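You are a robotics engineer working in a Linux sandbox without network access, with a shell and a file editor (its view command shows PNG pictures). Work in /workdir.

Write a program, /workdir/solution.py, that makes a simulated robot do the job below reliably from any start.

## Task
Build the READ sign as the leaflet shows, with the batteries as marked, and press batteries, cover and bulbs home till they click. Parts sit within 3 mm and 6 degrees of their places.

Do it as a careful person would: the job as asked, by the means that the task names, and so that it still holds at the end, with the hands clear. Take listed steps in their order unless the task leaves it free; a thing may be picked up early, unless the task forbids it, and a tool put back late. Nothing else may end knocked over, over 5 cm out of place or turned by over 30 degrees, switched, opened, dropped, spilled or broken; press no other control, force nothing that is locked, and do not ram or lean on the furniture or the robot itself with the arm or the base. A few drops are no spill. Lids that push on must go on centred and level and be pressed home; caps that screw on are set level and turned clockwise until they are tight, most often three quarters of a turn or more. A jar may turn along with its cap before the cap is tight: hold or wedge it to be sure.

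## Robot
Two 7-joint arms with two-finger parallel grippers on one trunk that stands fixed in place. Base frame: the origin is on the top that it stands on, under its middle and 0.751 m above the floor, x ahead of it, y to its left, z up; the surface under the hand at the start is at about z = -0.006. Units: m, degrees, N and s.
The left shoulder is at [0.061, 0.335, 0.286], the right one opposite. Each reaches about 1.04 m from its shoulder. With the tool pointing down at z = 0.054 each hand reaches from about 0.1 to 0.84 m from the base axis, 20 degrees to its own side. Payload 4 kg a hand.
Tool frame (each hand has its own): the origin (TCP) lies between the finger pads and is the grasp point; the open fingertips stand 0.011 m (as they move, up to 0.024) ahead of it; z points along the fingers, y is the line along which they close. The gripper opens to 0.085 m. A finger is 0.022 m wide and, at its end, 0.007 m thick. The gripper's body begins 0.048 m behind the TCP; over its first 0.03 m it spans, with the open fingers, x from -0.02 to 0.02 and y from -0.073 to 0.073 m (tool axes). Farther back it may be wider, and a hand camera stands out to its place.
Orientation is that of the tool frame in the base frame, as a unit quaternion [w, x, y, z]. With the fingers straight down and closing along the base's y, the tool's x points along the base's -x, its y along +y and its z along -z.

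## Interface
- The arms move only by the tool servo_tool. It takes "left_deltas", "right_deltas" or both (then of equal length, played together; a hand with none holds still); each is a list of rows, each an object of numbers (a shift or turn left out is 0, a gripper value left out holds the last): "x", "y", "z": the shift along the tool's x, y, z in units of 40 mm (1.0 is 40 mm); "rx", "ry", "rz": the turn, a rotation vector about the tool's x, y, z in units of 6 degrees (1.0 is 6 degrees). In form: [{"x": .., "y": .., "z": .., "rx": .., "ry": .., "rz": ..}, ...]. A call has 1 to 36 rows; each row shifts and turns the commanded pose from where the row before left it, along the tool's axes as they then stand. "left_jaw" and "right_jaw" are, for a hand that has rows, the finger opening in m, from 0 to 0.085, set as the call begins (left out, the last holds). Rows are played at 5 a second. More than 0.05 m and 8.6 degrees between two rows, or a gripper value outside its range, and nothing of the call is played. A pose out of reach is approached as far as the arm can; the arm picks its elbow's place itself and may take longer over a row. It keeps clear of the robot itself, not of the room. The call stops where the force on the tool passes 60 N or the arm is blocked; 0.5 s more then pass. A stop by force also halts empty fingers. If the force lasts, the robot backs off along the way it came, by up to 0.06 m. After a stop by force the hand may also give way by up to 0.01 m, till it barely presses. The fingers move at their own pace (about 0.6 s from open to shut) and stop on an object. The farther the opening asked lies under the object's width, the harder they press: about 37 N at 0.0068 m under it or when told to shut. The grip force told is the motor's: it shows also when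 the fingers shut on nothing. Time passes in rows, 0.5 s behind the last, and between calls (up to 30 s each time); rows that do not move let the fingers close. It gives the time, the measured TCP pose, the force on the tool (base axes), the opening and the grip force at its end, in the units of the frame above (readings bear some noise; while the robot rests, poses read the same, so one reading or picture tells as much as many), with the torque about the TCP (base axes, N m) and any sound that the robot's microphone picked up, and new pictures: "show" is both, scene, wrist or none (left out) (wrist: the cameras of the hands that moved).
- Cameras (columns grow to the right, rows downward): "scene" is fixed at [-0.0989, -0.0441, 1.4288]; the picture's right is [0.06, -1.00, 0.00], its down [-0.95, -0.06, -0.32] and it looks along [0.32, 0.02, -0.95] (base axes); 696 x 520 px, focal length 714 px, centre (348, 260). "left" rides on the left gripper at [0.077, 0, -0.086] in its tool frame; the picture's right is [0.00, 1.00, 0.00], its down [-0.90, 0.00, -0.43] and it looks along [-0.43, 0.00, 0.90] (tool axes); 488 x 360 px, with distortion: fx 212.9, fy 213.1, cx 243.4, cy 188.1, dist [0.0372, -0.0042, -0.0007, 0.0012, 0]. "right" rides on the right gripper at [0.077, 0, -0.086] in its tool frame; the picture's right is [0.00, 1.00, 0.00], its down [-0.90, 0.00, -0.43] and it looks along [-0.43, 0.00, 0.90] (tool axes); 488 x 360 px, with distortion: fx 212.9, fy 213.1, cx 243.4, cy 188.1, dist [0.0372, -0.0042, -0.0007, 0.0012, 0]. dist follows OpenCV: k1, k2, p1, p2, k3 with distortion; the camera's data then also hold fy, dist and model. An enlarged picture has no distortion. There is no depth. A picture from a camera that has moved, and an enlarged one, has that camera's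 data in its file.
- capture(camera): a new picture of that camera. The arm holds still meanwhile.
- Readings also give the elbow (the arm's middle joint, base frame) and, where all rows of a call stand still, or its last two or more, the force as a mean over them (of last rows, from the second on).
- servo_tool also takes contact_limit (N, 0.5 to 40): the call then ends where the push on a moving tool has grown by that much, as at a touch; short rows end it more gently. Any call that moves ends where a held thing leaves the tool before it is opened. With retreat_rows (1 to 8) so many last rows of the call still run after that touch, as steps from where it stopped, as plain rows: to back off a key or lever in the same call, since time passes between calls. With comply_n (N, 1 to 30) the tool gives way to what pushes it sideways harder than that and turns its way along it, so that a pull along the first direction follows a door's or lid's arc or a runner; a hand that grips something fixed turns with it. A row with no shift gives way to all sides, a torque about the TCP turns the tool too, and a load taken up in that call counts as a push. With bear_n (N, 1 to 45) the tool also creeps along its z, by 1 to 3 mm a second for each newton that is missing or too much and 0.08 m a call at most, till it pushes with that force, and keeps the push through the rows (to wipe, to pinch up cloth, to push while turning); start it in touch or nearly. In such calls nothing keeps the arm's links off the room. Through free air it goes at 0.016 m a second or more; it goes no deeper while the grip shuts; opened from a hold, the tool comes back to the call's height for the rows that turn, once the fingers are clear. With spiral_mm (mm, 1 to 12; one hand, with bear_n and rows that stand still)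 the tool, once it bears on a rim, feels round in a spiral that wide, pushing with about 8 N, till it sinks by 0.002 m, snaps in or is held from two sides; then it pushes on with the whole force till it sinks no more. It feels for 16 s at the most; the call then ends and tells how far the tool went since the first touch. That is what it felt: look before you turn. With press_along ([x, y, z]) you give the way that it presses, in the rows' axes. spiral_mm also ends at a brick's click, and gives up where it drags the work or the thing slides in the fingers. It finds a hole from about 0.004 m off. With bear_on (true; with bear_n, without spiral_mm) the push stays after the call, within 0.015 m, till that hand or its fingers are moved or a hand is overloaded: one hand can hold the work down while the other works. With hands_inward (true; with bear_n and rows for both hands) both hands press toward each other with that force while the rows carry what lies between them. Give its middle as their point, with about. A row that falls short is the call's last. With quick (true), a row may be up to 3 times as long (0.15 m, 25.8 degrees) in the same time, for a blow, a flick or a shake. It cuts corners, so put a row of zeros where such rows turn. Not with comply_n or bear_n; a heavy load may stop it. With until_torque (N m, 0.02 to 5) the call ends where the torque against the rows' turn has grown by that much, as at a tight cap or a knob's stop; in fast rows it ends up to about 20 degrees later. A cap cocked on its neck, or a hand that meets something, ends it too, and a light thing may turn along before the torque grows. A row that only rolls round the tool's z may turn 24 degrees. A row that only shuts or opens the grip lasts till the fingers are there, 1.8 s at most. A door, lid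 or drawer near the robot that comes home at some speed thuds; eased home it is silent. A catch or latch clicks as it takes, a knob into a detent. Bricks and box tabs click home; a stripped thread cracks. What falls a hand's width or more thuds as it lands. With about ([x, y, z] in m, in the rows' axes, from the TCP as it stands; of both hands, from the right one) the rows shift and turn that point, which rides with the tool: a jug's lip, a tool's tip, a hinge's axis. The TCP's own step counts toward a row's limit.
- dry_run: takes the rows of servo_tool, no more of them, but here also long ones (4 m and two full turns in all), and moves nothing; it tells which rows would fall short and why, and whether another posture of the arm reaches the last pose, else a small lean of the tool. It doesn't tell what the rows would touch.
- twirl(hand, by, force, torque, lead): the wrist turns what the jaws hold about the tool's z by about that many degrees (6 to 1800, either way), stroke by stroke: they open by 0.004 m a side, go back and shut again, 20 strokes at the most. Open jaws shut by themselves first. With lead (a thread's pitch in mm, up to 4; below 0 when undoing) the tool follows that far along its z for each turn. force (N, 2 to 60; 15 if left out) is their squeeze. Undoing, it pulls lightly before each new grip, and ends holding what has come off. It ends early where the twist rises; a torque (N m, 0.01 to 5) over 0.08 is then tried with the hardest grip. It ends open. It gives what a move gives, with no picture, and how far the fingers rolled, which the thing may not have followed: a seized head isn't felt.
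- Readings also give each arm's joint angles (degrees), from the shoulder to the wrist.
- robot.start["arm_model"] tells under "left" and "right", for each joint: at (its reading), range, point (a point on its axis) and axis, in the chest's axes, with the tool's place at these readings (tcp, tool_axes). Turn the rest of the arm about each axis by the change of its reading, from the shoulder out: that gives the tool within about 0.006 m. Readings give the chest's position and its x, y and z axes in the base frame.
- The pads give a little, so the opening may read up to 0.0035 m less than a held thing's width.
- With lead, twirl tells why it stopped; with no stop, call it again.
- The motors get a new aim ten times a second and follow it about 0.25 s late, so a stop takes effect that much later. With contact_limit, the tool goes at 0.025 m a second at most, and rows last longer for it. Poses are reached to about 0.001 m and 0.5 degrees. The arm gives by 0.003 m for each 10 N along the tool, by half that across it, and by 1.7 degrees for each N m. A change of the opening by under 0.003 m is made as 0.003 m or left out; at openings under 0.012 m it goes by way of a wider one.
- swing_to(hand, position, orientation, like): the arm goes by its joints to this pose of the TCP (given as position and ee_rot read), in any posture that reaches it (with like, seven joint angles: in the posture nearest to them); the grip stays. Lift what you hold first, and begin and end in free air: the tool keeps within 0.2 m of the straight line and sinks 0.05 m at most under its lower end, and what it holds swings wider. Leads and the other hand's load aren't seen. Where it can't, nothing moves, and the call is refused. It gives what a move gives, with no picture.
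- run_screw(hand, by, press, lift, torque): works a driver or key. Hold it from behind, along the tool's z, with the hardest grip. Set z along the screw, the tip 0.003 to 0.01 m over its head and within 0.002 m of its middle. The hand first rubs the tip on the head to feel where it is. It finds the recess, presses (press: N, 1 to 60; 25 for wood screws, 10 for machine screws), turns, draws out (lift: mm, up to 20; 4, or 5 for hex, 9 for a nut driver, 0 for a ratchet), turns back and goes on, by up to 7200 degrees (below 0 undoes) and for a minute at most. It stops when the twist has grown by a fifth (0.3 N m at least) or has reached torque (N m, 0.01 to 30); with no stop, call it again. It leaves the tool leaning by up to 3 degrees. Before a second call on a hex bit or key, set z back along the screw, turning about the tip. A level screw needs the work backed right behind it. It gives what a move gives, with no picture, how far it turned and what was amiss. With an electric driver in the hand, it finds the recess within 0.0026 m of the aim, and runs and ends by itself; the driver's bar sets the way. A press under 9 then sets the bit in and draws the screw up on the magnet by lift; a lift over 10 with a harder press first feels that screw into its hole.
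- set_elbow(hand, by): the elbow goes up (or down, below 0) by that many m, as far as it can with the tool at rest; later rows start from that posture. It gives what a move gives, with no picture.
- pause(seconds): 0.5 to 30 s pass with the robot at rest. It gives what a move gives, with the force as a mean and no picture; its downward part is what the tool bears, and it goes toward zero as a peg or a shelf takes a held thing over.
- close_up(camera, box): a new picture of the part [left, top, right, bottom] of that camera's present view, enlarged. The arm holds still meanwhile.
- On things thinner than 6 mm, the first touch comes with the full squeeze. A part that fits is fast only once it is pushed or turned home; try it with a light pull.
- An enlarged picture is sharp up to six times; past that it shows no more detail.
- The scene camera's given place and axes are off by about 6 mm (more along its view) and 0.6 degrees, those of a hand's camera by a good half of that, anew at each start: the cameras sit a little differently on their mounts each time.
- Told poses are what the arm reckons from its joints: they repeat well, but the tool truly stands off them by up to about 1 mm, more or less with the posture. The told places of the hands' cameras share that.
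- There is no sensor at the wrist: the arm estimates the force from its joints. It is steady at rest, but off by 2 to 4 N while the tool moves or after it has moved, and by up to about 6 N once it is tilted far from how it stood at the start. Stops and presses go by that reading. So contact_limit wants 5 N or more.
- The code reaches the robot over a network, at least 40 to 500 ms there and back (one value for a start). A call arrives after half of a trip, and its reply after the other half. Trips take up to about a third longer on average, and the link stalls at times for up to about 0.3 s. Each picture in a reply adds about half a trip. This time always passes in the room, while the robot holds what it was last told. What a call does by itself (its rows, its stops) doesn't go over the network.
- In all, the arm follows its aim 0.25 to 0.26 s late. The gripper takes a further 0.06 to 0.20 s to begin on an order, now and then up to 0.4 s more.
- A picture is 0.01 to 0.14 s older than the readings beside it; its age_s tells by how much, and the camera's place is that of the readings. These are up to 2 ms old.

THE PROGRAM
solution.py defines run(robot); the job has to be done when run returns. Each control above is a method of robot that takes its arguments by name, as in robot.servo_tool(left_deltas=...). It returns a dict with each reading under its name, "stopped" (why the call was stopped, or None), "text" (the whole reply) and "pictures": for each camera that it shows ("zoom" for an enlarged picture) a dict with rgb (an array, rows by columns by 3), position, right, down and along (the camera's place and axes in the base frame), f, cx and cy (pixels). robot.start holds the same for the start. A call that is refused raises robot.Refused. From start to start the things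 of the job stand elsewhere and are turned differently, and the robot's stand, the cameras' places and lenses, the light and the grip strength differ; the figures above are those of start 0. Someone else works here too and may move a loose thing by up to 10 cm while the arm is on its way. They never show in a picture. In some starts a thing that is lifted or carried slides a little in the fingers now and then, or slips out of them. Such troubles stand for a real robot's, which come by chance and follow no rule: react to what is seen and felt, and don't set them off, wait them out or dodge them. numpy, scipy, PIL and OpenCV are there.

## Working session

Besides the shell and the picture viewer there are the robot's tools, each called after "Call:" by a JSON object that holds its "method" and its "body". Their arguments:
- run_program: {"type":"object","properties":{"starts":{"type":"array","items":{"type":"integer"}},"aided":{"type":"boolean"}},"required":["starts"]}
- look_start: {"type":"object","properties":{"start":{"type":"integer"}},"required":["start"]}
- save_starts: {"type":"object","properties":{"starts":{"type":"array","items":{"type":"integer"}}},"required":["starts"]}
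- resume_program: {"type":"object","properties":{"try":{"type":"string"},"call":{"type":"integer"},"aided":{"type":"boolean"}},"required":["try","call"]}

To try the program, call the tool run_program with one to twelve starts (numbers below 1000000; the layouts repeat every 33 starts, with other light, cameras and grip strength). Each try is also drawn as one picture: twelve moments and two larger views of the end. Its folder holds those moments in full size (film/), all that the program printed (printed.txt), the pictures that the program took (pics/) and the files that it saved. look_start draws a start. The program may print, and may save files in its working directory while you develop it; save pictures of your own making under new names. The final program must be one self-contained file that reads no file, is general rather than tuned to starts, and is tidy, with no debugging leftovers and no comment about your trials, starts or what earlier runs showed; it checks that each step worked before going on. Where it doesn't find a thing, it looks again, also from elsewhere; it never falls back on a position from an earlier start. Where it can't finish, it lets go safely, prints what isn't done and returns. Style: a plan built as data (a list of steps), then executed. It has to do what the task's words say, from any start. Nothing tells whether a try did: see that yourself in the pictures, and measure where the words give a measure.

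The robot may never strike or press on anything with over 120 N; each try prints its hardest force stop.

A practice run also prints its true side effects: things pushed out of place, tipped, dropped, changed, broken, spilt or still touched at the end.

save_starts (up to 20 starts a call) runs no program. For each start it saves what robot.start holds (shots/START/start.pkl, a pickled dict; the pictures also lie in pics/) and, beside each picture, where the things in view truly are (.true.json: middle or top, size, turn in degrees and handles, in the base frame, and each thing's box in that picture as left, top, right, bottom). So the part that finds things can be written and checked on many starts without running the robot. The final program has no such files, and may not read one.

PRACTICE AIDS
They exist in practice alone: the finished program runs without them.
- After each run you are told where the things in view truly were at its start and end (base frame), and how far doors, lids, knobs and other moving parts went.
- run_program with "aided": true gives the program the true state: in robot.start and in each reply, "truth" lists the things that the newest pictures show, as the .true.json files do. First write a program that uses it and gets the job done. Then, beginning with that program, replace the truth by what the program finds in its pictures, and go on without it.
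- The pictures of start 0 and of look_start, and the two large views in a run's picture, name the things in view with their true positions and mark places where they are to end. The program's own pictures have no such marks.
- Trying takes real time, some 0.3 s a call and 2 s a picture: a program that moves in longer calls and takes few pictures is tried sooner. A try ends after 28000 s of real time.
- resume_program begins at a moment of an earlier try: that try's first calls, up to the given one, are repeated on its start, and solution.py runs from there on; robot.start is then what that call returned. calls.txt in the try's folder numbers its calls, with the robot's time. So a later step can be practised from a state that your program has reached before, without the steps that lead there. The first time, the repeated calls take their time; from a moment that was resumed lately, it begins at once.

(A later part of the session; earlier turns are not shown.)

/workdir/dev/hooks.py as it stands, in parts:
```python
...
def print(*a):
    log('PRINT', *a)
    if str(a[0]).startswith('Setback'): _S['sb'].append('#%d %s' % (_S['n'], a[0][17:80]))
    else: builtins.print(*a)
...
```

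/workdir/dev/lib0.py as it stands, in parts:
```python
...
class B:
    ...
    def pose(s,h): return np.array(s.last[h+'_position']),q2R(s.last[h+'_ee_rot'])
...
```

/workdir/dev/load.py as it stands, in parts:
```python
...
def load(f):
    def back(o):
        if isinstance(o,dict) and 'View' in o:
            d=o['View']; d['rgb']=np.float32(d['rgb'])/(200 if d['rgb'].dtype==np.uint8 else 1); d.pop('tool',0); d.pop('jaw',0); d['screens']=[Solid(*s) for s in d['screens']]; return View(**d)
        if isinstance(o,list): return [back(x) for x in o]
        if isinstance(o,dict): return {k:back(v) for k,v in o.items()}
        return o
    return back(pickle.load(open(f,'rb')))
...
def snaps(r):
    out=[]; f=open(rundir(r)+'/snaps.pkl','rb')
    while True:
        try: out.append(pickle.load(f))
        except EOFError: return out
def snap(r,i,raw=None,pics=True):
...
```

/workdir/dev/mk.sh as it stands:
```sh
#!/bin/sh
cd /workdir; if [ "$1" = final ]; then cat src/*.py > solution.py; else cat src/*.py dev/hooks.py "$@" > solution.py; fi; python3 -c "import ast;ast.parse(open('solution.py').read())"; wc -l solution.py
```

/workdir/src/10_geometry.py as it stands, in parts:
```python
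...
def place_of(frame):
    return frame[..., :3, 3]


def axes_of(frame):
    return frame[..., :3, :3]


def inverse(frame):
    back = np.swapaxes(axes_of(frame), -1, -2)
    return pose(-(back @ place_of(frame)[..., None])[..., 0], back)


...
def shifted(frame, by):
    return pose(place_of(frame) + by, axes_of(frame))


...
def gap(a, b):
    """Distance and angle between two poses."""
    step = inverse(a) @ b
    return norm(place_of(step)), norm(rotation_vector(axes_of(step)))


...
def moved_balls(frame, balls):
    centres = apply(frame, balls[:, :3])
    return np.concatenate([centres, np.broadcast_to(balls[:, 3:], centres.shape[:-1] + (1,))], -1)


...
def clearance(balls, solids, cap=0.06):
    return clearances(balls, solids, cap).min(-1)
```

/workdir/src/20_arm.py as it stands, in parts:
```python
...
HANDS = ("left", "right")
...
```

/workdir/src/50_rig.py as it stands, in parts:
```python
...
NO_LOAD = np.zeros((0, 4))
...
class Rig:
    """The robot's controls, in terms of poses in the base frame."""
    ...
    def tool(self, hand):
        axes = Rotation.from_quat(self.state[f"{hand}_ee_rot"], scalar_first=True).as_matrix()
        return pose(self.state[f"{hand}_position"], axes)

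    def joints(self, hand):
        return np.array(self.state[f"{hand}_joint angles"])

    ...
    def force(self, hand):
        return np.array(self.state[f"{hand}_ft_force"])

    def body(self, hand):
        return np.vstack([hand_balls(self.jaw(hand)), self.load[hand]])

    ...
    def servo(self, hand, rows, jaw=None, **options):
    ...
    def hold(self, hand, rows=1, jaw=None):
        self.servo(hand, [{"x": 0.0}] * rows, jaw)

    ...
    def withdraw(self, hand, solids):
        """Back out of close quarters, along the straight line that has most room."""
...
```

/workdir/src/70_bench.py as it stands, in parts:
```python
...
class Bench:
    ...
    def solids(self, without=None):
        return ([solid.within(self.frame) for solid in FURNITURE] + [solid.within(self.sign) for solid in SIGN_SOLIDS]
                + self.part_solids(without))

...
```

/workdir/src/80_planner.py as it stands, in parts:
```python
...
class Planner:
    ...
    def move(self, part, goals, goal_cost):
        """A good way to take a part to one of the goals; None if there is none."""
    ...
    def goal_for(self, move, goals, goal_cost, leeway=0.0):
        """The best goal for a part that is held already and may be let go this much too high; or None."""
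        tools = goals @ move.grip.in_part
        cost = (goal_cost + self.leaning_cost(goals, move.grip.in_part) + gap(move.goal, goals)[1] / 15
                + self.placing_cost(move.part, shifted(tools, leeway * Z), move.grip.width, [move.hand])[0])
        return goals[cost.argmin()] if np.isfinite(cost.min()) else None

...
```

```bash
cd /workdir; grep -nE "^ *(74[0-8]|79[1-9]|84[3-9]|850)\b" runs/031_start97/calls.txt | cut -c1-420; grep -E "#(74[0-8]|79[1-9]|84[3-9]|850) " runs/031_start97/log.txt | cut -c1-400
```

```text
740:740 1590.5 s servo_tool
741:741 1594.2 s servo_tool
742:742 1595.1 s servo_tool
743:743 1596.8 s servo_tool
744:744 1598.6 s servo_tool
745:745 1600.3 s servo_tool
746:746 1602.1 s servo_tool
747:747 1604.5 s servo_tool
748:748 1607.7 s swing_to
791:791 1681.8 s servo_tool
792:792 1685.5 s servo_tool
793:793 1686.5 s servo_tool
794:794 1688.2 s servo_tool
795:795 1690.0 s servo_tool
796:796 1691.7 s servo_tool
797:797 1693.7 s servo_tool
798:798 1695.9 s servo_tool
799:799 1702.7 s swing_to
843:843 1776.7 s servo_tool
844:844 1780.6 s servo_tool
845:845 1781.7 s servo_tool
846:846 1783.4 s servo_tool
847:847 1785.2 s servo_tool
848:848 1786.8 s servo_tool
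849:849 1789.1 s servo_tool
850:850 1792.2 s swing_to
      #740 servo l t1590 [ 235.9 -164.7   74.6] F[1.7, -0.6, -3.2]  w22.7 {'contact_limit': 14}  
      #741 servo l t1594 [ 235.6 -164.8   55.2] F[1.0, 1.2, 0.1]  w22.7 {'contact_limit': 6} STOP stopped in row 15 (left hand): the force on the tool changed by as much as was asked; the commanded pose now lies on the row's line, as far along as the tool got {'stopped in row 15 (left hand)': "the force on the tool changed by as much as was asked; the commanded pose now lies on the row's line, as 
      #742 servo l t1595 [ 235.6 -164.8   55.3] F[1.0, 1.2, 0.0]  w22.7   
      #743 servo l t1597 [ 235.9 -165.    55. ] F[-0.4, 5.6, 13.3]  w22.7 {'bear_n': 14}  
      #744 servo l t1599 [ 236.  -165.1   54.7] F[-0.5, 6.5, 24.6]  w22.7 {'bear_n': 24}  
      #745 servo l t1600 [ 235.7 -164.8   53. ] F[0.6, 5.7, 32.1]  w22.7 {'bear_n': 33}  {'heard': 'snap'}
      #746 servo l t1602 [ 235.4 -164.4   53. ] F[1.9, 0.6, -1.9]  w28.8 {'left_jaw': 0.029}  
      #747 servo l t1604 [ 227.6 -157.    79.1] F[0.7, 0.2, -2.6]  w28.8 {'contact_limit': 30}  
      #748 swing l t1608 [ 295.3 -194.1  211. ] [ 72  22   7 110  -1  10  76] off1 w28.8   
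      #791 servo l t1682 [ 228.2 -198.    78.4] F[1.5, -1.0, -2.7]  w22.7 {'contact_limit': 14}  
      #792 servo l t1686 [ 227.7 -198.1   58.1] F[0.7, 0.0, -1.3]  w22.7 {'contact_limit': 6} STOP stopped in row 16 (left hand): the force on the tool changed by as much as was asked; the commanded pose now lies on the row's line, as far along as the tool got {'stopped in row 16 (left hand)': "the force on the tool changed by as much as was asked; the commanded pose now lies on the row's line, as
      #793 servo l t1686 [ 227.8 -198.1   58.1] F[0.7, 0.2, -1.6]  w22.7   
      #794 servo l t1688 [ 228.  -198.5   57.8] F[-0.2, 5.7, 13.8]  w22.7 {'bear_n': 14}  
      #795 servo l t1690 [ 228.3 -198.5   57.4] F[0.4, 6.0, 24.4]  w22.7 {'bear_n': 24}  
      #796 servo l t1692 [ 228.  -197.8   56.2] F[2.1, 4.3, 30.5]  w22.7 {'bear_n': 33}  {'heard': 'snap'}
      #797 servo l t1694 [ 227.1 -197.1   56.3] F[2.2, -0.9, -0.7]  w29.2 {'left_jaw': 0.029}  
      #798 servo l t1696 [ 223.7 -188.2   76.1] F[0.9, -1.0, -2.2]  w29.2 {'contact_limit': 30}  
      #799 swing l t1703 [193.4  60.1 144.6] [ 51  10  -4 132 -12  31  22] off0 w29.2   
      #843 servo l t1777 [ 213.9 -235.3   76.8] F[1.2, 0.3, -2.9]  w23.0 {'contact_limit': 14}  
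      #844 servo l t1781 [ 214.2 -235.2   56.5] F[0.3, 0.2, -0.9]  w23.0 {'contact_limit': 6} STOP stopped in row 16 (left hand): the force on the tool changed by as much as was asked; the commanded pose now lies on the row's line, as far along as the tool got {'stopped in row 16 (left hand)': "the force on the tool changed by as much as was asked; the commanded pose now lies on the row's line, as
      #845 servo l t1782 [ 214.2 -235.2   56.5] F[0.3, 0.2, -0.9]  w23.0   
      #846 servo l t1783 [ 213.9 -235.6   56. ] F[-1.6, 4.0, 13.9]  w23.0 {'bear_n': 14}  
      #847 servo l t1785 [ 213.8 -235.5   54.7] F[-1.1, 4.8, 23.8]  w23.0 {'bear_n': 24}  {'heard': 'snap'}
      #848 servo l t1787 [ 213.9 -235.3   54.6] F[-0.2, -0.7, -1.6]  w28.8 {'left_jaw': 0.029}  
      #849 servo l t1789 [ 178.3 -216.3   64. ] F[0.5, -0.4, 0.5]  w28.8 {'contact_limit': 30}  
      #850 swing l t1792 [ 163.3 -148.2  169.6] [ 76  42 -36  90  55  79  77] off0 w28.8   
```

```bash
cd /workdir; cat src/80_planner.py; cat dev/hooks.py
```

```text
# ---------------------------------------------------------------- choosing grips

RELEASE = 0.005  # how much wider than a part the fingers open to let go of it
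ABOVE = 0.04  # from this height the hand comes straight down on its goal
# Room between the open pads and the part, how far the closing pads turn the part, and the cost.
STRAIGHT_GRIPS = [(0.012, 0, 0), (0.008, 0, 0.7), (0.004, 0, 2)]
TURNING_GRIPS = [(0.008 + 0.0009 * abs(twist), twist, abs(twist) / 2) for twist in (-12, 12, -24, 24, -36, 36)]


@dataclass
class Grip:
    """A way to take hold of a part, or a stack of such ways."""
    tool: np.ndarray  # the tool's pose as the fingers close
    in_part: np.ndarray  # the same once they hold the part, in its frame
    width: float
    opening: float

    def __getitem__(self, index):
        return Grip(*(values[index] for values in vars(self).values()))


@dataclass
class Move:
    """Which hand takes a part how, and the pose that it takes it to."""
    part: Part
    hand: str
    grip: Grip
    goal: np.ndarray
    cost: float
    seat: Seat = None  # None where the part is only laid down


def lean_of(tools):
    return angle_between(tools[..., :3, 2], -Z)


def grips_on(part):
    """Many ways to take hold of a part as it lies, and their costs."""
    styles = np.array(STRAIGHT_GRIPS if part.kind.is_round else STRAIGHT_GRIPS + TURNING_GRIPS)
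    style, pitch, flip, aside, depth = combinations(
        range(len(styles)), range(-80, 81, 10), [0, 180],
        [0, -0.0035, 0.0035, -0.0065, 0.0065], [0.0035, 0.005, 0.0075, 0.0095, 0.016])
    spare, twist, cost = styles[style.astype(int)].T
    cost = cost + (aside / 0.0035) ** 2 + (0.007 / depth) ** 2
    found = []
    for pinch in part.kind.pinches:
        centre, across = at(part.pose, pinch.centre), axes_of(part.pose) @ pinch.across
        if abs(across[2]) > 0.72:
            continue
        down = unit(across[2] * across - Z)
        axes = np.stack([np.cross(across, down), across, down], -1) @ turn(Y, pitch) @ turn(Z, flip)
        about_centre = pose(axes=axes) @ pose(np.c_[aside, 0 * aside, depth - fingertip(pinch.width)])
        tools = pose(centre, turn(Z, twist)) @ about_centre
        found.append((tools, inverse(part.pose) @ shifted(about_centre, centre), np.full(len(cost), pinch.width),
                      np.minimum(pinch.width + spare, WIDEST_JAW),
                      cost + pinch.cost + (lean_of(tools) / 40) ** 2 + (across[2] / 0.25) ** 2))
    *columns, cost = (np.concatenate(column) for column in zip(*found))
    grips = Grip(*columns)
    tries = sum(ramp(distance, 0.03, 0.005) * ramp(angle, 45, 10)
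                for distance, angle in (gap(tool, grips.tool) for tool in part.tried_grips))
    return grips, np.where(tries < 2.5, cost + 4 * tries, np.inf)


def way_out(tools):
    """Poses on the way from a grip: straight up a little, then back along the fingers."""
    return [tools] + [shifted(tools, 0.015 * Z) @ pose(-back * Z) for back in (0, 0.016, 0.033, 0.05)]


def way_in(goals):
    """Poses on the way down to a goal."""
    return [shifted(goals, height * Z) for height in np.linspace(ABOVE, 0, 3)]


def crowding(tools, jaws, solids):
    """A cost for how near the hand comes to things; infinite where it would touch them."""
    cost, jaws = np.zeros(len(tools)), np.broadcast_to(jaws, len(tools))
    for jaw in np.unique(jaws):
        for balls, least, ample in ((gripper_balls(jaw), 0.003, 0.014), (finger_balls(jaw), 0.0008, 0.004)):
            rows = (jaws == jaw) & np.isfinite(cost)
            room = clearances(moved_balls(tools[rows], balls), solids, ample)
            cost[rows] += np.where(room.min(1) < least, np.inf, norm(ramp(room, ample, least) ** 2))
    return cost


def worst_crowding(stages):
    """The greatest crowding of each row over stages of (tools, jaws, solids)."""
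    cost = np.zeros(len(stages[0][0]))
    for tools, jaws, solids in stages:
        rows = np.isfinite(cost)
        cost[rows] = np.maximum(cost[rows], crowding(tools[rows], np.broadcast_to(jaws, len(cost))[rows], solids))
    return cost


def cheapest_first(cost, size):
    """The indices of the finite costs, in batches."""
    order = np.argsort(cost, kind="stable")[:np.isfinite(cost).sum()]
    return (order[start:start + size] for start in range(0, len(order), size))


class Planner:
    """Finds grips that suit both the place where a part lies and the place where it is to go."""
    EASY = 13  # the cost up to which a move is not worth improving on

    def __init__(self, rig, bench):
        self.rig, self.bench = rig, bench

    def with_reach(self, cost, stages, hands=HANDS):
        """The costs (hand, row) with the strain of the arm's worst posture over stages of tool poses."""
        strain, rows = np.zeros((len(hands), len(cost))), np.isfinite(cost)
        if rows.any():
            strain[:, rows] = [np.max([self.rig.best_postures(hand, tools[rows], self.bench.solids())[1]
                                       for tools in stages], 0) for hand in hands]
        shoulders = np.array([[self.rig.arms[hand].shoulder] for hand in hands])
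        return cost + strain + 2 * norm(place_of(stages[0]) - shoulders) ** 2

    def surroundings(self, part):
        """What a hand has to keep clear of, but for this part."""
        return self.bench.solids(part) + self.rig.stand() + self.rig.berth()

    def picking_cost(self, part, grips):
        others = self.surroundings(part)
        everything = others + [solid.within(part.pose) for solid in part.kind.solids]
        way = way_out(grips.tool)
        cost = worst_crowding([stage for tools in way
                               for stage in ((tools, grips.width, others), (tools, grips.opening, everything))])
        for width in np.unique(grips.width):
            rows = (grips.width == width) & np.isfinite(cost)
            room = [clearance(moved_balls(grips.in_part[rows], hand_balls(width)), part.kind.solids, 0.001)]
            room += [clearance(moved_balls(tools[rows] @ inverse(grips.in_part[rows]), part.kind.balls),
                               self.bench.solids(part) + self.rig.stand(), 0.001) for tools in way[2:]]
            cost[rows] += np.where(np.min(room, 0) < -0.001, np.inf, 0)
        return self.with_reach(cost, [way[0], way[-1]])

    def placing_cost(self, part, tools, widths, hands=HANDS):
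        others, way = self.surroundings(part), way_in(tools)
        cost = worst_crowding([(tools, widths, others)] + [(stage, widths + RELEASE, others) for stage in way[::-1]])
        return self.with_reach(cost, [way[0], way[-1]], hands)

    @staticmethod
    def leaning_cost(goals, in_part):
        """The cost (grip, goal) of how far the hand leans at the goal."""
        lean = np.degrees(np.arccos(np.clip(-in_part[..., :3, 2] @ goals[:, 2, :3].T, -1, 1)))
        return np.where(lean < 82, (lean / 30) ** 2, np.inf)

    def move(self, part, goals, goal_cost):
        """A good way to take a part to one of the goals; None if there is none."""
        grips, cost = grips_on(part)
        at_goal = np.concatenate([(self.leaning_cost(goals, some) + goal_cost).min(1)
                                  for some in np.array_split(grips.in_part, 20)])
        best, least, patience = None, np.inf, 8
        for batch in cheapest_first(cost + at_goal, 600):
            if patience <= 0 or cost[batch[0]] + at_goal[batch[0]] > least - 1:
                break
            patience -= best is not None
            some = grips[batch]
            so_far = ((cost[batch] + self.picking_cost(part, some))[..., None]
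                      + self.leaning_cost(goals, some.in_part) + goal_cost)
            for pairs in itertools.islice(cheapest_first(so_far.min(0).ravel(), 300), 4):
                i, j = np.unravel_index(pairs, so_far.shape[1:])
                if so_far[:, i, j].min() > least - 0.5:
                    break
                total = so_far[:, i, j] + self.placing_cost(part, goals[j] @ some.in_part[i], some.width[i])
                if total.min() < least:
                    hand, pair = np.unravel_index(total.argmin(), total.shape)
                    least = total.min()
                    best = Move(part, HANDS[hand], some[i[pair]], goals[j[pair]], least)
        return best

    def move_into(self, part, seat):
        """A move into a seat; None if there is none, or if something lies on the seat."""
        swept = np.vstack([moved_balls(frame, part.kind.balls) for frame in way_in(self.bench.home(seat))])
        if self.bench.loose_near(swept, 0.001, part):
            return None
        move = self.move(part, *self.seat_goals(seat))
        return move and replace(move, seat=seat)

    def move_aside(self, part):
        return self.move(part, *self.spare_goals(part, place_of(part.pose)))

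    def move_halfway(self, part, seat):
        """A move to a free spot from where the part goes straight into its seat; None if there is none."""
        goals, cost = self.spare_goals(part, place_of(part.pose))
        moves, lying = [], part.pose
        for _ in range(6):
            if (move := self.move(part, goals, cost)) is None:
                break
            part.pose = self.bench.settled(part.kind, move.goal)
            onward = self.move_into(part, seat)
            part.pose = lying
            if onward:
                moves.append(replace(move, cost=move.cost + onward.cost))
                if onward.cost < self.EASY:
                    break
            cost = cost + [10 * (gap(part.kind.nearest_alike(goal, move.goal), move.goal)[1] < 40) for goal in goals]
        return min(moves, key=lambda move: move.cost, default=None)

    def obstacles(self, part, seat):
        """The loose parts that stand in the way of taking this one or of putting it into its seat."""
        tidied = copy.copy(self.bench)
        tidied.parts = [other for other in self.bench.parts if other is part or not other.is_loose]
        planner = Planner(self.rig, tidied)
        move = planner.move_into(part, seat) or planner.move_aside(part)
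        if move is None:
            return []
        tools = np.array(way_out(move.grip.tool) + way_in(move.goal @ move.grip.in_part))
        swept = np.vstack([*moved_balls(tools, hand_balls(move.grip.opening)),
                           *moved_balls(tools @ inverse(move.grip.in_part), part.kind.balls)])
        return self.bench.loose_near(swept, 0.003, part)

    def goal_for(self, move, goals, goal_cost, leeway=0.0):
        """The best goal for a part that is held already and may be let go this much too high; or None."""
        tools = goals @ move.grip.in_part
        cost = (goal_cost + self.leaning_cost(goals, move.grip.in_part) + gap(move.goal, goals)[1] / 15
                + self.placing_cost(move.part, shifted(tools, leeway * Z), move.grip.width, [move.hand])[0])
        return goals[cost.argmin()] if np.isfinite(cost.min()) else None

    def seat_goals(self, seat):
        """The poses in which a part fills a seat, and their costs."""
        return self.bench.home(seat) @ pose(axes=turn(Z, seat.kind.spins)), np.zeros(len(seat.kind.spins))

    def spare_goals(self, part, near):
        """Poses in which a part can lie on a free spot of the mat or the table, and their costs."""
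        kind, frame = part.kind, self.bench.frame
        things = self.bench.solids(part)[len(FLOORS):] + self.rig.stand()
        spots = combinations(np.arange(-0.2, 0.17, 0.015), np.arange(-0.42, 0.43, 0.02), [0]).T
        headroom = clearance(moved_balls(frame @ pose(spots), np.array([[0, 0, 0.1, 0]])), things, 0.11)
        spot_cost = norm(apply(frame, spots) - near) / 0.1 + 12 * ramp(headroom, 0.11, 0.03) ** 2
        goals, costs = [], []
        for (rest, unhandy), yaw in itertools.product(kind.rests, turn(Z, ALL_ROUND[::2])):
            points = kind.points @ (yaw @ rest).T
            low, high = (spots + points.min(0))[:, :2], (spots + points.max(0))[:, :2]
            on_mat = np.all((low > MAT_LOW + 0.005) & (high < MAT_HIGH - 0.005), 1)
            beside = np.any((high < MAT_LOW - 0.02) | (low > MAT_HIGH + 0.02), 1)
            poses = frame @ pose(spots + (TABLE * beside - points[:, 2].min())[:, None] * Z, yaw @ rest)
            room = clearance(moved_balls(poses, kind.balls[::3]), things, 0.04)
            cost = np.where((on_mat | beside) & (room > 0.01), spot_cost + 8 * ramp(room, 0.04, 0.01) ** 2, np.inf)
            goals.extend(poses[cost.argmin()] @ pose(axes=turn(Z, kind.spins)))
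            costs.extend([cost.min() + unhandy] * len(kind.spins))
        return np.array(goals), np.array(costs)

    def press(self, part):
        """The hand and the tool pose that put the shut fingertips on top of a part."""
        top = place_of(part.pose) + (part.kind.points @ part.pose[2, :3]).max() * Z
        yaw, lean, roll = combinations(ALL_ROUND, [0, -12, 12, -30, 30, -50, 50], [0, 90])
        axes = axes_of(self.bench.sign) @ turn(Z, yaw) @ turn(Y, lean) @ DOWN @ turn(Z, roll)
        lowest = fingertip(0) * Z - [0.009, 0.005, 0] * np.sign(axes[:, 2].round(2))
        tools = pose(top, axes) @ pose(-lowest)
        cost = self.placing_cost(part, tools, 0.0) + np.abs(lean) / 3
        if np.isinf(cost.min()):
            raise Setback(f"no room to press the {part.kind.name}")
        hand, best = np.unravel_index(cost.argmin(), cost.shape)
        return HANDS[hand], tools[best]

    def drag(self, part):
        """The same, with the shift along the bench that gives the part most room."""
        hand, tool = self.press(part)
        things, shifts = self.bench.solids(part)[len(FLOORS):] + self.rig.stand(), circle(0.018, 16)
        room = sum(clearance(moved_balls(shifted(part.pose, share * shifts + lift * Z), part.kind.balls), things)
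                   for share, lift in ((0.3, 0), (0.6, 0), (1, 0), (1, 0.09)))
        starts = shifted(tool, -shifts / 4 * part.kind.is_round)  # a round part rolls along the fingertips
        cost = crowding(starts, 0.0, things) + crowding(shifted(starts, shifts), 0.0, things) - 500 * room
        if np.isinf(cost.min()):
            raise Setback(f"no grip suits the {part.kind.name}")
        return hand, starts[cost.argmin()], shifts[cost.argmin()]



# ---- development only
import pickle, time, traceback, io, builtins
np.set_printoptions(precision=1, suppress=True, linewidth=200)
_LOG = open('log.txt', 'w'); _SNAP = open('snaps.pkl', 'wb'); _S = dict(n=0, pics=0, t=0, truth=[], snaps=0, depth=0, b=None, sb=[]); _RGB = {}
def log(*a): builtins.print(*a, file=_LOG, flush=True)
def print(*a):
    log('PRINT', *a)
    if str(a[0]).startswith('Setback'): _S['sb'].append('#%d %s' % (_S['n'], a[0][17:80]))
    else: builtins.print(*a)
class Spy:
    def __init__(s, robot):
        s._r = robot; s.start = robot.start; s.Refused = robot.Refused; s.keys = set(robot.start) | {'truth'}
    def __getattr__(s, name):
        f = getattr(s._r, name)
        def call(**k):
            try: r = f(**k)
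            except s._r.Refused as e:
                log('      REFUSED', name, k.get('hand'), e); raise
            _S['n'] += 1; _S['t'] = r.get('time_s', _S['t'])
            if r.get('truth'): _S['truth'] = r['truth']; _S.setdefault('truths', {})[_S['pics']] = r['truth']
            if name != 'close_up':
                h = k.get('hand') or ('left' if 'left_deltas' in k else 'right')
                o = {a: (round(b, 4) if isinstance(b, float) else b) for a, b in k.items() if a in ('contact_limit', 'bear_n', 'spiral_mm', 'comply_n', h + '_jaw')}
                ex = {a: b for a, b in r.items() if a not in s.keys and 'joints allow' not in a and 'mean force' not in a}
                log('      #%d %s %s t%.0f' % (_S['n'], name[:5], h[0], r['time_s']), np.array(r[h + '_position']) * 1e3, np.int32(r[h + '_joint angles']) if name == 'swing_to' else 'F%s' % r[h + '_ft_force'], 'off%d' % np.abs(np.array(k['like']) - r[h + '_joint angles']).max() if name == 'swing_to' else '', 'w%.1f' % (r[h + '_width'] * 1e3), o or '', 'STOP ' + r['stopped'] if r['stopped'] else '', ex or '')
            return r
        return call
class _P(pickle.Pickler):
    def persistent_id(s, o):
        if isinstance(o, Kind): return ('kind', o.name)
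        if isinstance(o, Seat): return ('seat', [x for st in PLAN for x in st].index(o))
        if isinstance(o, Spy): return ('none', 0)
        if isinstance(o, np.ndarray) and o.ndim == 3 and o.size > 100000: return ('blank', o.shape)
        if isinstance(o, type) and globals().get(o.__name__) is o and o.__module__ == View.__module__: return ('class', o.__name__)
    def reducer_override(s, o):
        if isinstance(o, View):
            import copyreg
            return copyreg._reconstructor, (View, object, None), dict(o.__dict__, rgb=None, masks={})
        return NotImplemented
def _show(o):
    if isinstance(o, Part): return '<%s %s>' % (o.kind.name, 'None' if o.pose is None else '%s z%s' % (place_of(o.pose) * 1e3, np.int32([angle_between(o.pose[:3, 2], Z), heading(o.pose[:3, 2])])))
    if isinstance(o, Seat): return 'seat%d' % [x for st in PLAN for x in st].index(o)
    if isinstance(o, Move): return '<%s lean %d/%d w%.0f+%.0f tip%s c%.1f>' % (o.hand, lean_of(o.grip.tool), lean_of(o.goal @ o.grip.in_part), o.grip.width * 1e3, (o.grip.opening - o.grip.width) * 1e3, 1e3 * at(o.grip.in_part, fingertip(o.grip.width) * Z), getattr(o, 'cost', 0))
    if isinstance(o, Fit): return '<fit %s/%s>' % (o.hits, o.wanted)
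    if isinstance(o, Kind): return o.name
    if isinstance(o, (float, np.floating)): return '%.4f' % o
    if isinstance(o, (str, bool, np.bool_, int)) or o is None: return str(o)
    return '.'
def _wrap(cls, name, snap=False):
    if not hasattr(cls, name): return
    f = getattr(cls, name)
    def g(self, *a, **k):
        tag = ''
        if snap:
            buf = io.BytesIO(); _P(buf).dump((name, self, a, k)); pickle.dump(buf.getvalue(), _SNAP); _SNAP.flush(); tag = 'S%d' % _S['snaps']; _S['snaps'] += 1
        head = ' ' * _S['depth'] + name + ' ' + tag; t = time.process_time()
        if not snap: log(head, *map(_show, a))
        before = {p: p.is_lost for p in self.parts} if cls is Bench else {}
        sign = getattr(self, 'sign', None)
        _S['depth'] += 1
        try: r = f(self, *a, **k)
        finally: _S['depth'] -= 1
        if snap or r is not None and _show(r) != '.':
            log(head, *(map(_show, a) if snap else []), '->', _show(r), *[_show(p) for p in before if before[p] != p.is_lost], '%.0fs' % (time.process_time() - t),
                *(['sign', 1e3 * place_of(inverse(sign) @ self.sign), '%.2f' % heading((inverse(sign) @ self.sign)[:3, 0])] if sign is not None and sign is not self.sign else []))
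        return r
    setattr(cls, name, g)
for _n in 'work_on make_way pick let_go lay_down insert press drag lower finish'.split(): _wrap(Builder, _n)
for _n in 'survey inspect search_sign'.split(): _wrap(Lookout, _n)
for _n in 'measure review discover track_sign still_there sits_home'.split(): _wrap(Bench, _n, True)
for _n in 'move goal_for press drag'.split(): _wrap(Planner, _n, True)
_go = Rig.go
def _go2(self, *a):
    try: _go(self, *a)
    except Setback:
        buf = io.BytesIO(); _P(buf).dump(('go', self, a, {})); pickle.dump(buf.getvalue(), _SNAP); _SNAP.flush(); log('  go failed S%d' % _S['snaps']); _S['snaps'] += 1
        raise
Rig.go = _go2
_picture = Rig.picture
def _pic(self, hand, points):
    v = _picture(self, hand, points); v.number = _S['pics']; _S['pics'] += 1; return v
Rig.picture = _pic
_fit_held = fit_held
def fit_held(*a):
    buf = io.BytesIO(); _P(buf).dump(('fit_held', None, a, {})); pickle.dump(buf.getvalue(), _SNAP); _SNAP.flush(); _S['snaps'] += 1
    t = time.process_time(); fit, sf = _fit_held(*a); sign = sf.pose; kind, tool, expected, old = a[2:6]; T = kind.nearest_alike(fit.pose, expected)
    log('    fit_held S%d' % (_S['snaps'] - 1), kind.name, _show(fit), 'in tool', (place_of(T) - place_of(expected)) @ axes_of(tool) * 1e3, rotation_vector(axes_of(T) @ axes_of(expected).T) @ axes_of(tool), 'sign %.2f' % sf.share, 1e3 * place_of(inverse(old) @ sign)[:2], '%.2f' % heading((inverse(old) @ sign)[:3, 0]), '%.0fs' % (time.process_time() - t))
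    return fit, sf
_run = run
def run(robot):
    t = time.time()
    try: _run(Spy(robot))
    except Exception: log(traceback.format_exc()); builtins.print(traceback.format_exc()[-500:])
    pickle.dump(_S.get('truths'), open('truths.pkl', 'wb'))
    builtins.print('real %.0f s, cpu %.0f s, %d setbacks' % (time.time() - t, time.process_time(), len(_S['sb'])), *_S['sb'][:5], sep=' | ')
```

```bash
cd /workdir; cat dev/load.py; cat src/20_arm.py
```

```text
import glob,pickle,sys,time
for f in sorted(glob.glob('/workdir/src/*.py')): exec(compile(open(f).read(),f,'exec'))
np.set_printoptions(precision=2,suppress=True,linewidth=200)
def load(f):
    def back(o):
        if isinstance(o,dict) and 'View' in o:
            d=o['View']; d['rgb']=np.float32(d['rgb'])/(200 if d['rgb'].dtype==np.uint8 else 1); d.pop('tool',0); d.pop('jaw',0); d['screens']=[Solid(*s) for s in d['screens']]; return View(**d)
        if isinstance(o,list): return [back(x) for x in o]
        if isinstance(o,dict): return {k:back(v) for k,v in o.items()}
        return o
    return back(pickle.load(open(f,'rb')))
def bgr(rgb): return np.ascontiguousarray((np.clip(rgb,0,1)*255).astype('u1')[...,::-1])
def draw(view,items,sc=2,reach=0.001,screens=None):
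    im=cv2.resize(bgr(view.rgb),None,fx=sc,fy=sc,interpolation=cv2.INTER_CUBIC)
    for pieces,frame in items:
        S=inverse(view.camera)@frame
        for P,_,_ in view.outline(pieces,S):
            for u in view.pixels(apply(S,P)): cv2.circle(im,tuple(np.int32(np.round((u+.5)*sc-.5))),1,(255,0,0),-1)
        if reach:
            e,_=view.edges(pieces,S,reach,view.screens if screens is None else screens)
            for u in e[:,3:5]: cv2.circle(im,tuple(np.int32(np.round((u+.5)*sc-.5))),1,(0,0,255),-1)
    return im
def mont(ims,cols,f='/tmp/a.png',labels=None):
    H=max(i.shape[0] for i in ims);W=max(i.shape[1] for i in ims); M=np.zeros((-(-len(ims)//cols)*H,cols*W,3),np.uint8)
    for k,i in enumerate(ims):
        y,x=k//cols*H,k%cols*W; M[y:y+i.shape[0],x:x+i.shape[1]]=i
        if labels: cv2.putText(M,str(labels[k]),(x+2,y+14),0,0.5,(0,0,255),1)
    cv2.imwrite(f,M)
def ortho(view,O,U,V,nu,nv,s,step=None,u0=0,v0=0,su=1,sv=1):
    a,b=np.meshgrid((np.arange(nu)-nu/2)*s,(np.arange(nv)-nv/2)*s)
    im=bgr(view.colours_at(view.project(np.array(O)+a[...,None]*np.array(U)+b[...,None]*np.array(V))))
    if step:
        ov=im.copy()
        for k in range(-60,60):
            x=int(round(nu/2+k*step/s)); y=int(round(nv/2+k*step/s)); cv2.line(ov,(x,0),(x,nv),(255,0,0),1); cv2.line(ov,(0,y),(nu,y),(255,0,0),1)
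        im=cv2.addWeighted(im,.75,ov,.25,0)
        for k in range(-60,60):
            x=int(round(nu/2+k*step/s)); y=int(round(nv/2+k*step/s))
            cv2.putText(im,'%d'%round((u0+su*k*step)*1000),(x,10),0,0.35,(0,0,255)); cv2.putText(im,'%d'%round((v0+sv*k*step)*1000),(0,y),0,0.35,(0,0,255))
    return im
A=pickle.load(open('/workdir/dev/allt.pkl','rb'))
class R0: pass
def rig_of(k):
    r=R0(); r.start=pickle.load(open(f'/workdir/shots/{k%33}/start.pkl','rb')); return Rig(r)
KINDS={s.kind.name:s.kind for st in PLAN for s in st}
def middle(kind,T): return at(T,-0.007*Z*('bulb' in kind.name))

import io,os,re
SEATS=[s for st in PLAN for s in st]
def rundir(r): return sorted(glob.glob(f'/workdir/runs/*{r}' if 'start' in str(r) else f'/workdir/runs/*_start{r}'))[-1]
def zooms(r): return sorted(glob.glob(rundir(r)+'/pics/*_zoom.png'),key=lambda f:int(os.path.basename(f).split('_')[0]))
def snaps(r):
    out=[]; f=open(rundir(r)+'/snaps.pkl','rb')
    while True:
        try: out.append(pickle.load(f))
        except EOFError: return out
def snap(r,i,raw=None,pics=True):
    class U(pickle.Unpickler):
        def persistent_load(s,p):
            return {'kind':lambda x:KINDS[x],'seat':lambda x:SEATS[x],'none':lambda x:None,'blank':lambda x:np.zeros(x,'u1'),'class':lambda x:globals()[x]}[p[0]](p[1])
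    name,self,a,k=U(io.BytesIO(raw or snaps(r)[i])).load(); Z_=zooms(r) if pics else None
    def fill(o):
        if isinstance(o,View) and o.rgb is None: o.rgb=np.float32(cv2.imread(Z_[o.number])[...,::-1]/255)
        elif isinstance(o,(list,tuple)): [fill(x) for x in o]
    if pics: fill(a)
    return name,self,a
import json
def view_of(r,n,err=None):
    f=zooms(r)[n]; j=json.load(open(f[:-4]+'.json'))
    return View('?',np.float32(cv2.imread(f)[...,::-1]/255),j['f'],np.array([j['cx'],j['cy']])-.5,Rig.told_camera(j),[])
def on_sign(v,sign,screens=[]):
    "re-express the camera in the sign frame, by the marks"
    v.screens=v.screens+screens
    s,_=align_to_sign(v,sign,[0.01,0.3],(0.008,0.006,0.004)); s,sh=align_to_sign(v,s,[0.01,0.5],(0.003,0.002,0.001,0.0007))
    v.camera=inverse(s)@v.camera; v.screens=[x.within(inverse(s)) for x in v.screens]; return sh
class Fake:
    class Refused(Exception): pass
    def __init__(s,rig): s.rig=rig; rig.robot=s; s.n=0
    def put(s,h,q):
        T=s.rig.arms[h].forward(np.array(q))[2]; st=dict(s.rig.state,stopped=None); st[h+'_position']=place_of(T); st[h+'_ee_rot']=Rotation.from_matrix(axes_of(T)).as_quat(scalar_first=True); st[h+'_joint angles']=q; s.rig.state=st; s.rig.aim[h]=T; return st
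    def swing_to(s,hand,position,orientation,like): s.n+=1; return s.put(hand,like)
Part.__setstate__=lambda s,d: s.__dict__.update({k.replace('failed_','tried_'):v for k,v in d.items()})
# ---------------------------------------------------------------- the robot's build

HANDS = ("left", "right")
OTHER = {"left": "right", "right": "left"}
ELBOW, WRIST = 3, 5  # the joints that bend them
WIDEST_JAW = 0.085
CAMERA_MAST = [Solid.rod([0, 0, 0.1], [-0.24, 0, 1.0], 0.025),
               Solid.box([-0.12, -0.03, 0.06], [0.085, 0.03, 0.125]),
               Solid.box([-0.065, -0.065, -0.05], [0.065, 0.065, 0.08], 0.03)]
BEHIND_MAST = Solid.box([-1, -0.02, -0.3], [0, 0.02, 1]).within(pose([0, 0, 0.1], turn(Y, -15)))


def fingertip(jaw):
    """How far the fingertips stand ahead of the TCP at this opening."""
    return np.sqrt(0.0571 ** 2 - (jaw / 2 - 0.0052) ** 2) - 0.0324


def finger_balls(jaw):
    """The two pads and their backs, in the tool frame."""
    inner, tip = jaw / 2, fingertip(jaw)
    one = np.vstack([
        balls_in([-0.0113, inner, tip - 0.003], [0.0113, inner + 0.0075, tip + 0.0003], 0.0019),
        balls_in([-0.011, inner, tip - 0.037], [0.011, inner + 0.0075, tip - 0.002], 0.00375),
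        balls_in([-0.0075, inner + 0.005, tip - 0.04], [0.0075, inner + 0.0142, tip - 0.004], 0.0046)])
    return np.vstack([one, one * [1, -1, 1, 1]])


def gripper_balls(jaw):
    """Knuckles, palm, cameras and wrist, in the tool frame."""
    inner, tip = jaw / 2, fingertip(jaw)
    link = np.linspace([0.006, inner + 0.025, tip - 0.05, 0.009],
                       [0.006, min(0.061, 0.052 + inner / 2), -0.062 - 0.55 * inner, 0.01], 5)
    one = np.vstack([
        balls_in([-0.02, inner, tip - 0.051], [0.02, inner + 0.016, tip - 0.036], 0.008),
        balls_in([-0.02, 0.6 * inner, tip - 0.07], [0.02, 0.6 * inner + 0.02, tip - 0.05], 0.01),
        link, link * [-1, 1, 1, 1]])
    return np.vstack([
        one, one * [1, -1, 1, 1],
        balls_in([-0.021, -0.044, -0.11], [0.021, 0.044, -0.048], 0.021),
        balls_in([-0.058, -0.02, -0.121], [-0.03, 0.02, -0.079], 0.012),
        balls_in([0.03, -0.048, -0.172], [0.083, 0.048, -0.138], 0.017),
        balls_in([-0.042, -0.042, -0.3], [0.042, 0.042, -0.085], 0.042),
        [[0.081, 0, -0.099, 0.021], [0.052, 0, -0.115, 0.012]]])


def hand_balls(jaw):
    return np.vstack([finger_balls(jaw), gripper_balls(jaw)])


def gripper_solids(jaw):
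    """What of a hand can hide things from its own camera, in the tool frame."""
    inner, tip = jaw / 2, fingertip(jaw)
    one = [Solid.box([-0.011, inner, tip - 0.038], [0.011, inner + 0.0075, tip]),
           Solid.box([-0.0075, inner, tip - 0.04], [0.0075, inner + 0.014, tip - 0.004]),
           Solid.box([-0.02, inner, tip - 0.1], [0.02, inner + 0.034, tip - 0.037], 0.006),
           Solid.rod([0, inner + 0.025, tip - 0.052], [0, 0.057, -0.062 - 0.55 * inner], 0.014)]
    palm = Solid.box([-0.02, -0.043, -0.1], [0.02, 0.043, -0.048], 0.008)
    return [palm] + one + [solid.within(pose(axes=turn(Z, 180))) for solid in one]


class Arm:
    """Kinematics of one arm, in the base frame."""

    def __init__(self, model, chest):
        self.known = np.array(model["at"])
        self.limits = np.array(model["range"]).T
        self.points = apply(chest, np.array(model["point"]))
        self.axes = unit(np.array(model["axis"]) @ axes_of(chest).T)
        self.tool = chest @ pose(model["tcp"], rotation(rotation_vector(np.array(model["tool_axes"]).T)))
        points, axes, tool = self.forward(np.zeros(7))
        self.shoulder = np.r_[points[0, :2], points[1, 2]]
        self.lengths = np.diff([points[1, 2], points[3, 2], points[5, 2], tool[2, 3]])
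        self.signs = np.sign(axes.sum(-1))
        self.upright_axes = axes_of(tool)

    def forward(self, joints):
        """Each joint's place and axis, and the tool's pose."""
        chain, points, axes = pose(np.zeros(joints.shape[:-1] + (3,))), [], []
        for i, (point, axis) in enumerate(zip(self.points, self.axes)):
            points.append(at(chain, point))
            axes.append(axes_of(chain) @ axis)
            swing = turn(axis, joints[..., i] - self.known[i])
            chain = chain @ pose(point - swing @ point, swing)
        return np.stack(points, -2), np.stack(axes, -2), chain @ self.tool

    def follow(self, joints, target, steps=4):
        """The joint angles near the given ones that reach the target, and whether they do."""
        for step in range(steps + 1):
            points, axes, tool = self.forward(joints)
            twist = np.cross(axes_of(tool), axes_of(target), axis=-2).sum(-1) / 2
            miss = np.concatenate([place_of(target) - place_of(tool), 0.3 * twist], -1)
            if step < steps:
                slope = np.concatenate([np.cross(axes, place_of(tool)[..., None, :] - points), 0.3 * axes], -1)
                damped = np.swapaxes(slope, -1, -2) @ slope + 1e-4 * np.eye(6)
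                joints = joints + np.degrees(slope @ np.linalg.solve(damped, miss[..., None]))[..., 0]
        return joints, norm(miss) < 0.001

    def postures(self, targets, swivels):
        """Joint angles (target, swivel, 7) with the elbow swung so far from its highest place."""
        upper, fore, hand = self.lengths
        targets = targets[:, None]
        reach = place_of(targets) - hand * targets[..., :3, 2] - self.shoulder
        span, out = np.clip(norm(reach), 0.15, upper + fore - 0.002), unit(reach)
        hinge = (turn(out, swivels) @ unit(np.cross(Z, out))[..., None])[..., 0]
        lift = np.degrees(np.arccos((upper ** 2 + span ** 2 - fore ** 2) / (2 * upper * span)))
        bend = np.degrees(np.arccos((span ** 2 - upper ** 2 - fore ** 2) / (2 * upper * fore)))
        along = (turn(hinge, -lift) @ out[..., None])[..., 0]
        shoulder = np.stack([np.cross(hinge, along), hinge, along], -1)
        wrist = np.swapaxes(shoulder @ turn(Y, bend), -1, -2) @ axes_of(targets) @ self.upright_axes.T
        joints = np.stack([*self.ball_joint(shoulder), bend + 0 * swivels, *self.ball_joint(wrist)], -1)
        twisted = np.abs(joints[..., 2]) > 90
        joints[twisted, :3] = self.bent_back(joints[twisted, :3])
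        return self.follow(joints * self.signs, targets, 2)

    @staticmethod
    def ball_joint(axes):
        return heading(axes[..., 2]), angle_between(axes[..., 2], Z), heading(axes[..., 2, :] * [-1, 1, 1])

    @staticmethod
    def bent_back(angles):
        """The other three angles that give a ball joint the same turn."""
        return (angles * [1, -1, 1] + [0, 180, 0]) % 360 - 180

    def slack(self, joints):
        """How far each joint is from its nearer limit."""
        return np.minimum(joints - self.limits[0], self.limits[1] - joints)

    def link_balls(self, points):
        """The elbow and the forearm."""
        shares = np.linspace(0, 1, 7)[:, None]
        centres = points[..., 3:4, :] * (1 - shares) + points[..., 5:6, :] * shares
        return np.concatenate([centres, np.full(centres.shape[:-1] + (1,), 0.056)], -1)

    def foot(self):
        x, y, z = self.shoulder
        return [Solid.rod([x, y, 0], [x, y, 0.15], 0.049), Solid.rod([x, y, 0.22], [x, y, z], 0.068),
                Solid.box([x - 0.055, y - 0.055, -0.02], [x + 0.055, y + 0.055, 0])]

    def berth(self):
        """The space round the foot that the robot keeps its hands out of."""
        x, y, z = self.shoulder
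        return [Solid.rod([x, y, 0.035], [x, y, 0.15], 0.057), Solid.rod([x, y, 0.22], [x, y, z], 0.074)]

    def solids(self, joints):
        """The arm up to its gripper."""
        points, _, tool = self.forward(joints)
        return [Solid.rod(points[1], points[3], 0.062), Solid.rod(points[3], points[5], 0.056),
                Solid.rod(points[5], at(tool, -0.12 * Z), 0.045),
                Solid.box([-0.06, -0.05, -0.175], [0.1, 0.05, -0.075], 0.02).within(tool)]
```

```bash
cd /workdir; cat > /tmp/w.py <<'E'
exec(open('dev/load.py').read())
S=snaps(97)
for i,p in ((145,[235.4,-164.4,53]),(155,[227.1,-197.1,56.3]),(165,[213.9,-235.3,54.6])):
    name,pl,a=snap(97,i,S[i],False); move=a[0]; rig,bench=pl.rig,pl.bench; h=move.hand
    goal=pl.goal_for(*a); T=goal@move.grip.in_part; print(i,'goal tool',place_of(T)*1e3,'z',T[:3,2],'y',T[:3,1])
    T=pose(np.array(p)/1e3,axes_of(T)); part=move.part; part.pose=T@inverse(move.grip.in_part); part.is_carried=False
    rig.load[h]=NO_LOAD; rig.state=dict(rig.state); rig.state[h+'_width']=0.0288; rig.aim[h]=T
    def glide(hand,target,*a,**k): print('  target',place_of(target)*1e3,'in tool',(place_of(target)-place_of(T))@axes_of(T)*1e3)
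    rig.glide=glide
    rig.withdraw(h,bench.solids())
    print('  room at start',clearance(moved_balls(T,rig.body(h)),bench.solids(),0.02)*1e3)
E
OMP_NUM_THREADS=1 python3 /tmp/w.py
```

```text
145 goal tool [ 235.56 -164.72   54.11] z [ 0.3  -0.18 -0.94] y [0.53 0.85 0.  ]
  target [ 235.4 -164.4   93. ] in tool [-13.95   0.06 -37.49]
  room at start 0.2288393152156318
155 goal tool [ 227.84 -197.82   56.94] z [ 0.18 -0.21 -0.96] y [ 0.75  0.67 -0.01]
  target [ 223.44 -192.84   95.9 ] in tool [ -5.62  -0.12 -39.6 ]
  room at start 2.337105337271276
165 goal tool [ 213.84 -235.61   55.48] z [ 0.75 -0.36 -0.55] y [0.55 0.8  0.23]
  target [ 196.78 -227.08   89.8 ] in tool [-18.29   5.12 -35.2 ]
  room at start 1.8370995476864733
```

```bash
cd /workdir; cat > dev/x8.py <<'E'

def run(robot):
    rig = Rig.__new__(Rig); rig.robot, rig.state, rig.clicks = robot, robot.start, 0
    rig.state = robot.pause(seconds=0.5)
    rig.aim = {h: rig.tool(h) for h in HANDS}
    h = 'left'; T = rig.tool(h); builtins.print(place_of(T) * 1e3, rig.joints(h), rig.joints('right'))
    rows = [dict(zip('xyz', (0.008 * Z @ axes_of(T) / 0.04).tolist()))] * 5
    builtins.print(robot.dry_run(left_deltas=rows)['text'][:600])
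    rig.glide(h, shifted(T, 0.04 * Z), 0.008, contact_limit=30)
    builtins.print(rig.state['text'][:1500]); builtins.print(gap(T, rig.tool(h)))
    rig.hold(h, 3); builtins.print(place_of(rig.tool(h)) * 1e3, rig.joints(h))
E
dev/mk.sh dev/x8.py
```

```text
2406 solution.py
```

Call:
{"method": "resume_program", "body": {"try": "031_start97", "call": 746}}

```text
start 97: the program ran to its end; ended at 1607 s after 4 calls; force stops 0; side effects: none; picture: runs/032_start97/film.png
truly, at the start (base frame, m): teal letter middle [0.371, -0.357, 0.046], turned -92.0 degrees; yellow letter middle [0.368, -0.457, 0.046], turned -92.0 degrees; purple letter middle [0.266, -0.353, 0.046], turned -92.0 degrees; pink letter middle [0.263, -0.453, 0.046], turned -92.0 degrees; rechargeable battery middle [0.429, -0.142, 0.006], turned 152.0 degrees; rechargeable battery middle [0.394, 0.103, 0.006], turned -108.0 degrees; battery cover middle [0.439, -0.248, 0.009], turned -93.0 degrees; pink bulb middle [0.197, 0.047, 0.004], turned -110.0 degrees; pink bulb middle [0.231, 0.253, 0.009], turned 54.0 degrees; yellow bulb middle [0.392, 0.204, 0.009], turned -158.0 degrees; yellow bulb middle [0.196, 0.141, 0.001], turned 127.0 degrees; teal bulb middle [0.483, 0.132, 0.009], turned 43.0 degrees; teal bulb middle [0.346, 0.264, 0.021], turned -92.0 degrees; purple bulb middle [0.467, 0.205, 0.009], turned -135.0 degrees; purple bulb middle [0.432, 0.293, 0.009], turned -122.0 degrees; wing nut middle [0.563, -0.078, 0.133], turned -92.0 degrees
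truly, at the end (base frame, m): teal letter middle [0.293, -0.148, 0.062], turned -92.0 degrees; yellow letter middle [0.295, -0.068, 0.062], turned -92.0 degrees; purple letter middle [0.29, -0.228, 0.062], turned -92.0 degrees; pink letter middle [0.297, 0.012, 0.062], turned -92.0 degrees; rechargeable battery middle [0.345, -0.078, 0.034], turned -92.0 degrees; rechargeable battery middle [0.343, -0.142, 0.034], turned -92.0 degrees; battery cover middle [0.344, -0.11, 0.037], turned 88.0 degrees; pink bulb middle [0.247, 0.033, 0.034], turned -168.0 degrees; pink bulb middle [0.245, -0.007, 0.034], turned 171.0 degrees; yellow bulb middle [0.242, -0.087, 0.034], turned 178.0 degrees; yellow bulb middle [0.244, -0.047, 0.034], turned -133.0 degrees; teal bulb middle [0.241, -0.127, 0.034], turned 118.0 degrees; teal bulb middle [0.24, -0.167, 0.034], turned 17.0 degrees; purple bulb middle [0.467, 0.205, 0.009], turned -135.0 degrees; purple bulb middle [0.432, 0.293, 0.009], turned -122.0 degrees; sign base middle [0.294, -0.109, 0.018], turned -92.0 degrees
[ 235.4 -164.5   53.5] [ 87.8  40.4  12.7 107.9  22.3  18.3 111.9] [-46.4   1.6   1.6 106.4  -0.1  71.9  78.1]
every row is in reach
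time_s: 1605.4
left_position: [0.2344, -0.16, 0.0741]
left_ee_rot: [0.17, 0.27, 0.946, -0.049]
left_ft_force: [2.2, 0.3, -1.0]
left_moment: [-0.17, 0.23, 0.02]
left_width: 0.0288
left_finger_force: 0.0
left_joint angles: [85.8, 37.7, 9.9, 106.8, 22.3, 23.3, 113.6]
left_elbow: [0.0852, 0.073, 0.6179]
right_position: [0.2698, -0.5599, 0.2999]
right_ee_rot: [0.001, 0.966, 0.26, 0.001]
right_ft_force: [-0.5, 0.5, 0.6]
right_moment: [-0.04, 0.08, -0.18]
right_width: 0.0288
right_finger_force: 0.1
right_joint angles: [-46.4, 1.6, 1.6, 106.4, -0.1, 71.9, 78.1]
right_elbow: [0.0639, -0.342, 0.7058]
left joints allow a turn about the tool's z of: [100.0, -160.0]
chest position: [0.0002, -0.0001, 0.2858]
chest axes: [[1.0, 0.0, 0.0], [0.0, 1.0, 0.0], [0.0, 0.0, 1.0]]
(np.float64(0.021109476544907524), np.float64(1.3208336299960963))
[ 234.6 -159.9   74.2] [ 85.8  37.7  10.  106.8  22.4  23.2 113.6]
```

```bash
cd /workdir; cat > dev/x8.py <<'E'

def run(robot):
    rig = Rig.__new__(Rig); rig.robot, rig.state, rig.clicks = robot, robot.start, 0
    rig.state = robot.pause(seconds=0.5)
    rig.aim = {h: rig.tool(h) for h in HANDS}
    h = 'left'; T = rig.tool(h)
    def show(w): builtins.print(w, (place_of(rig.tool(h)) - place_of(T)) * 1e3, rig.force(h), 'ang %.1f' % gap(T, rig.tool(h))[1], rig.state['stopped'] or '', [l for l in rig.state['text'].split('\n') if not l.startswith(('left', 'right', 'chest', 'time'))])
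    def rel(d, n=1, **k):
        rig.servo(h, [dict(zip('xyz', (np.array(d) / 1e3 / n @ axes_of(T) / 0.04).tolist()))] * n, **k); show('rel %s %s' % (d, k))
    rel([0, 0, 0], 3)
    rel([0, 0, 5]); rel([0, 0, 5]); rel([0, 0, 10]); rel([0, 0, 10]); rel([0, 0, 10]); rel([0, 0, 10]); rel([0, 0, -10]); rel([0, 0, -10])
E
dev/mk.sh dev/x8.py
```

```text
2406 solution.py
```

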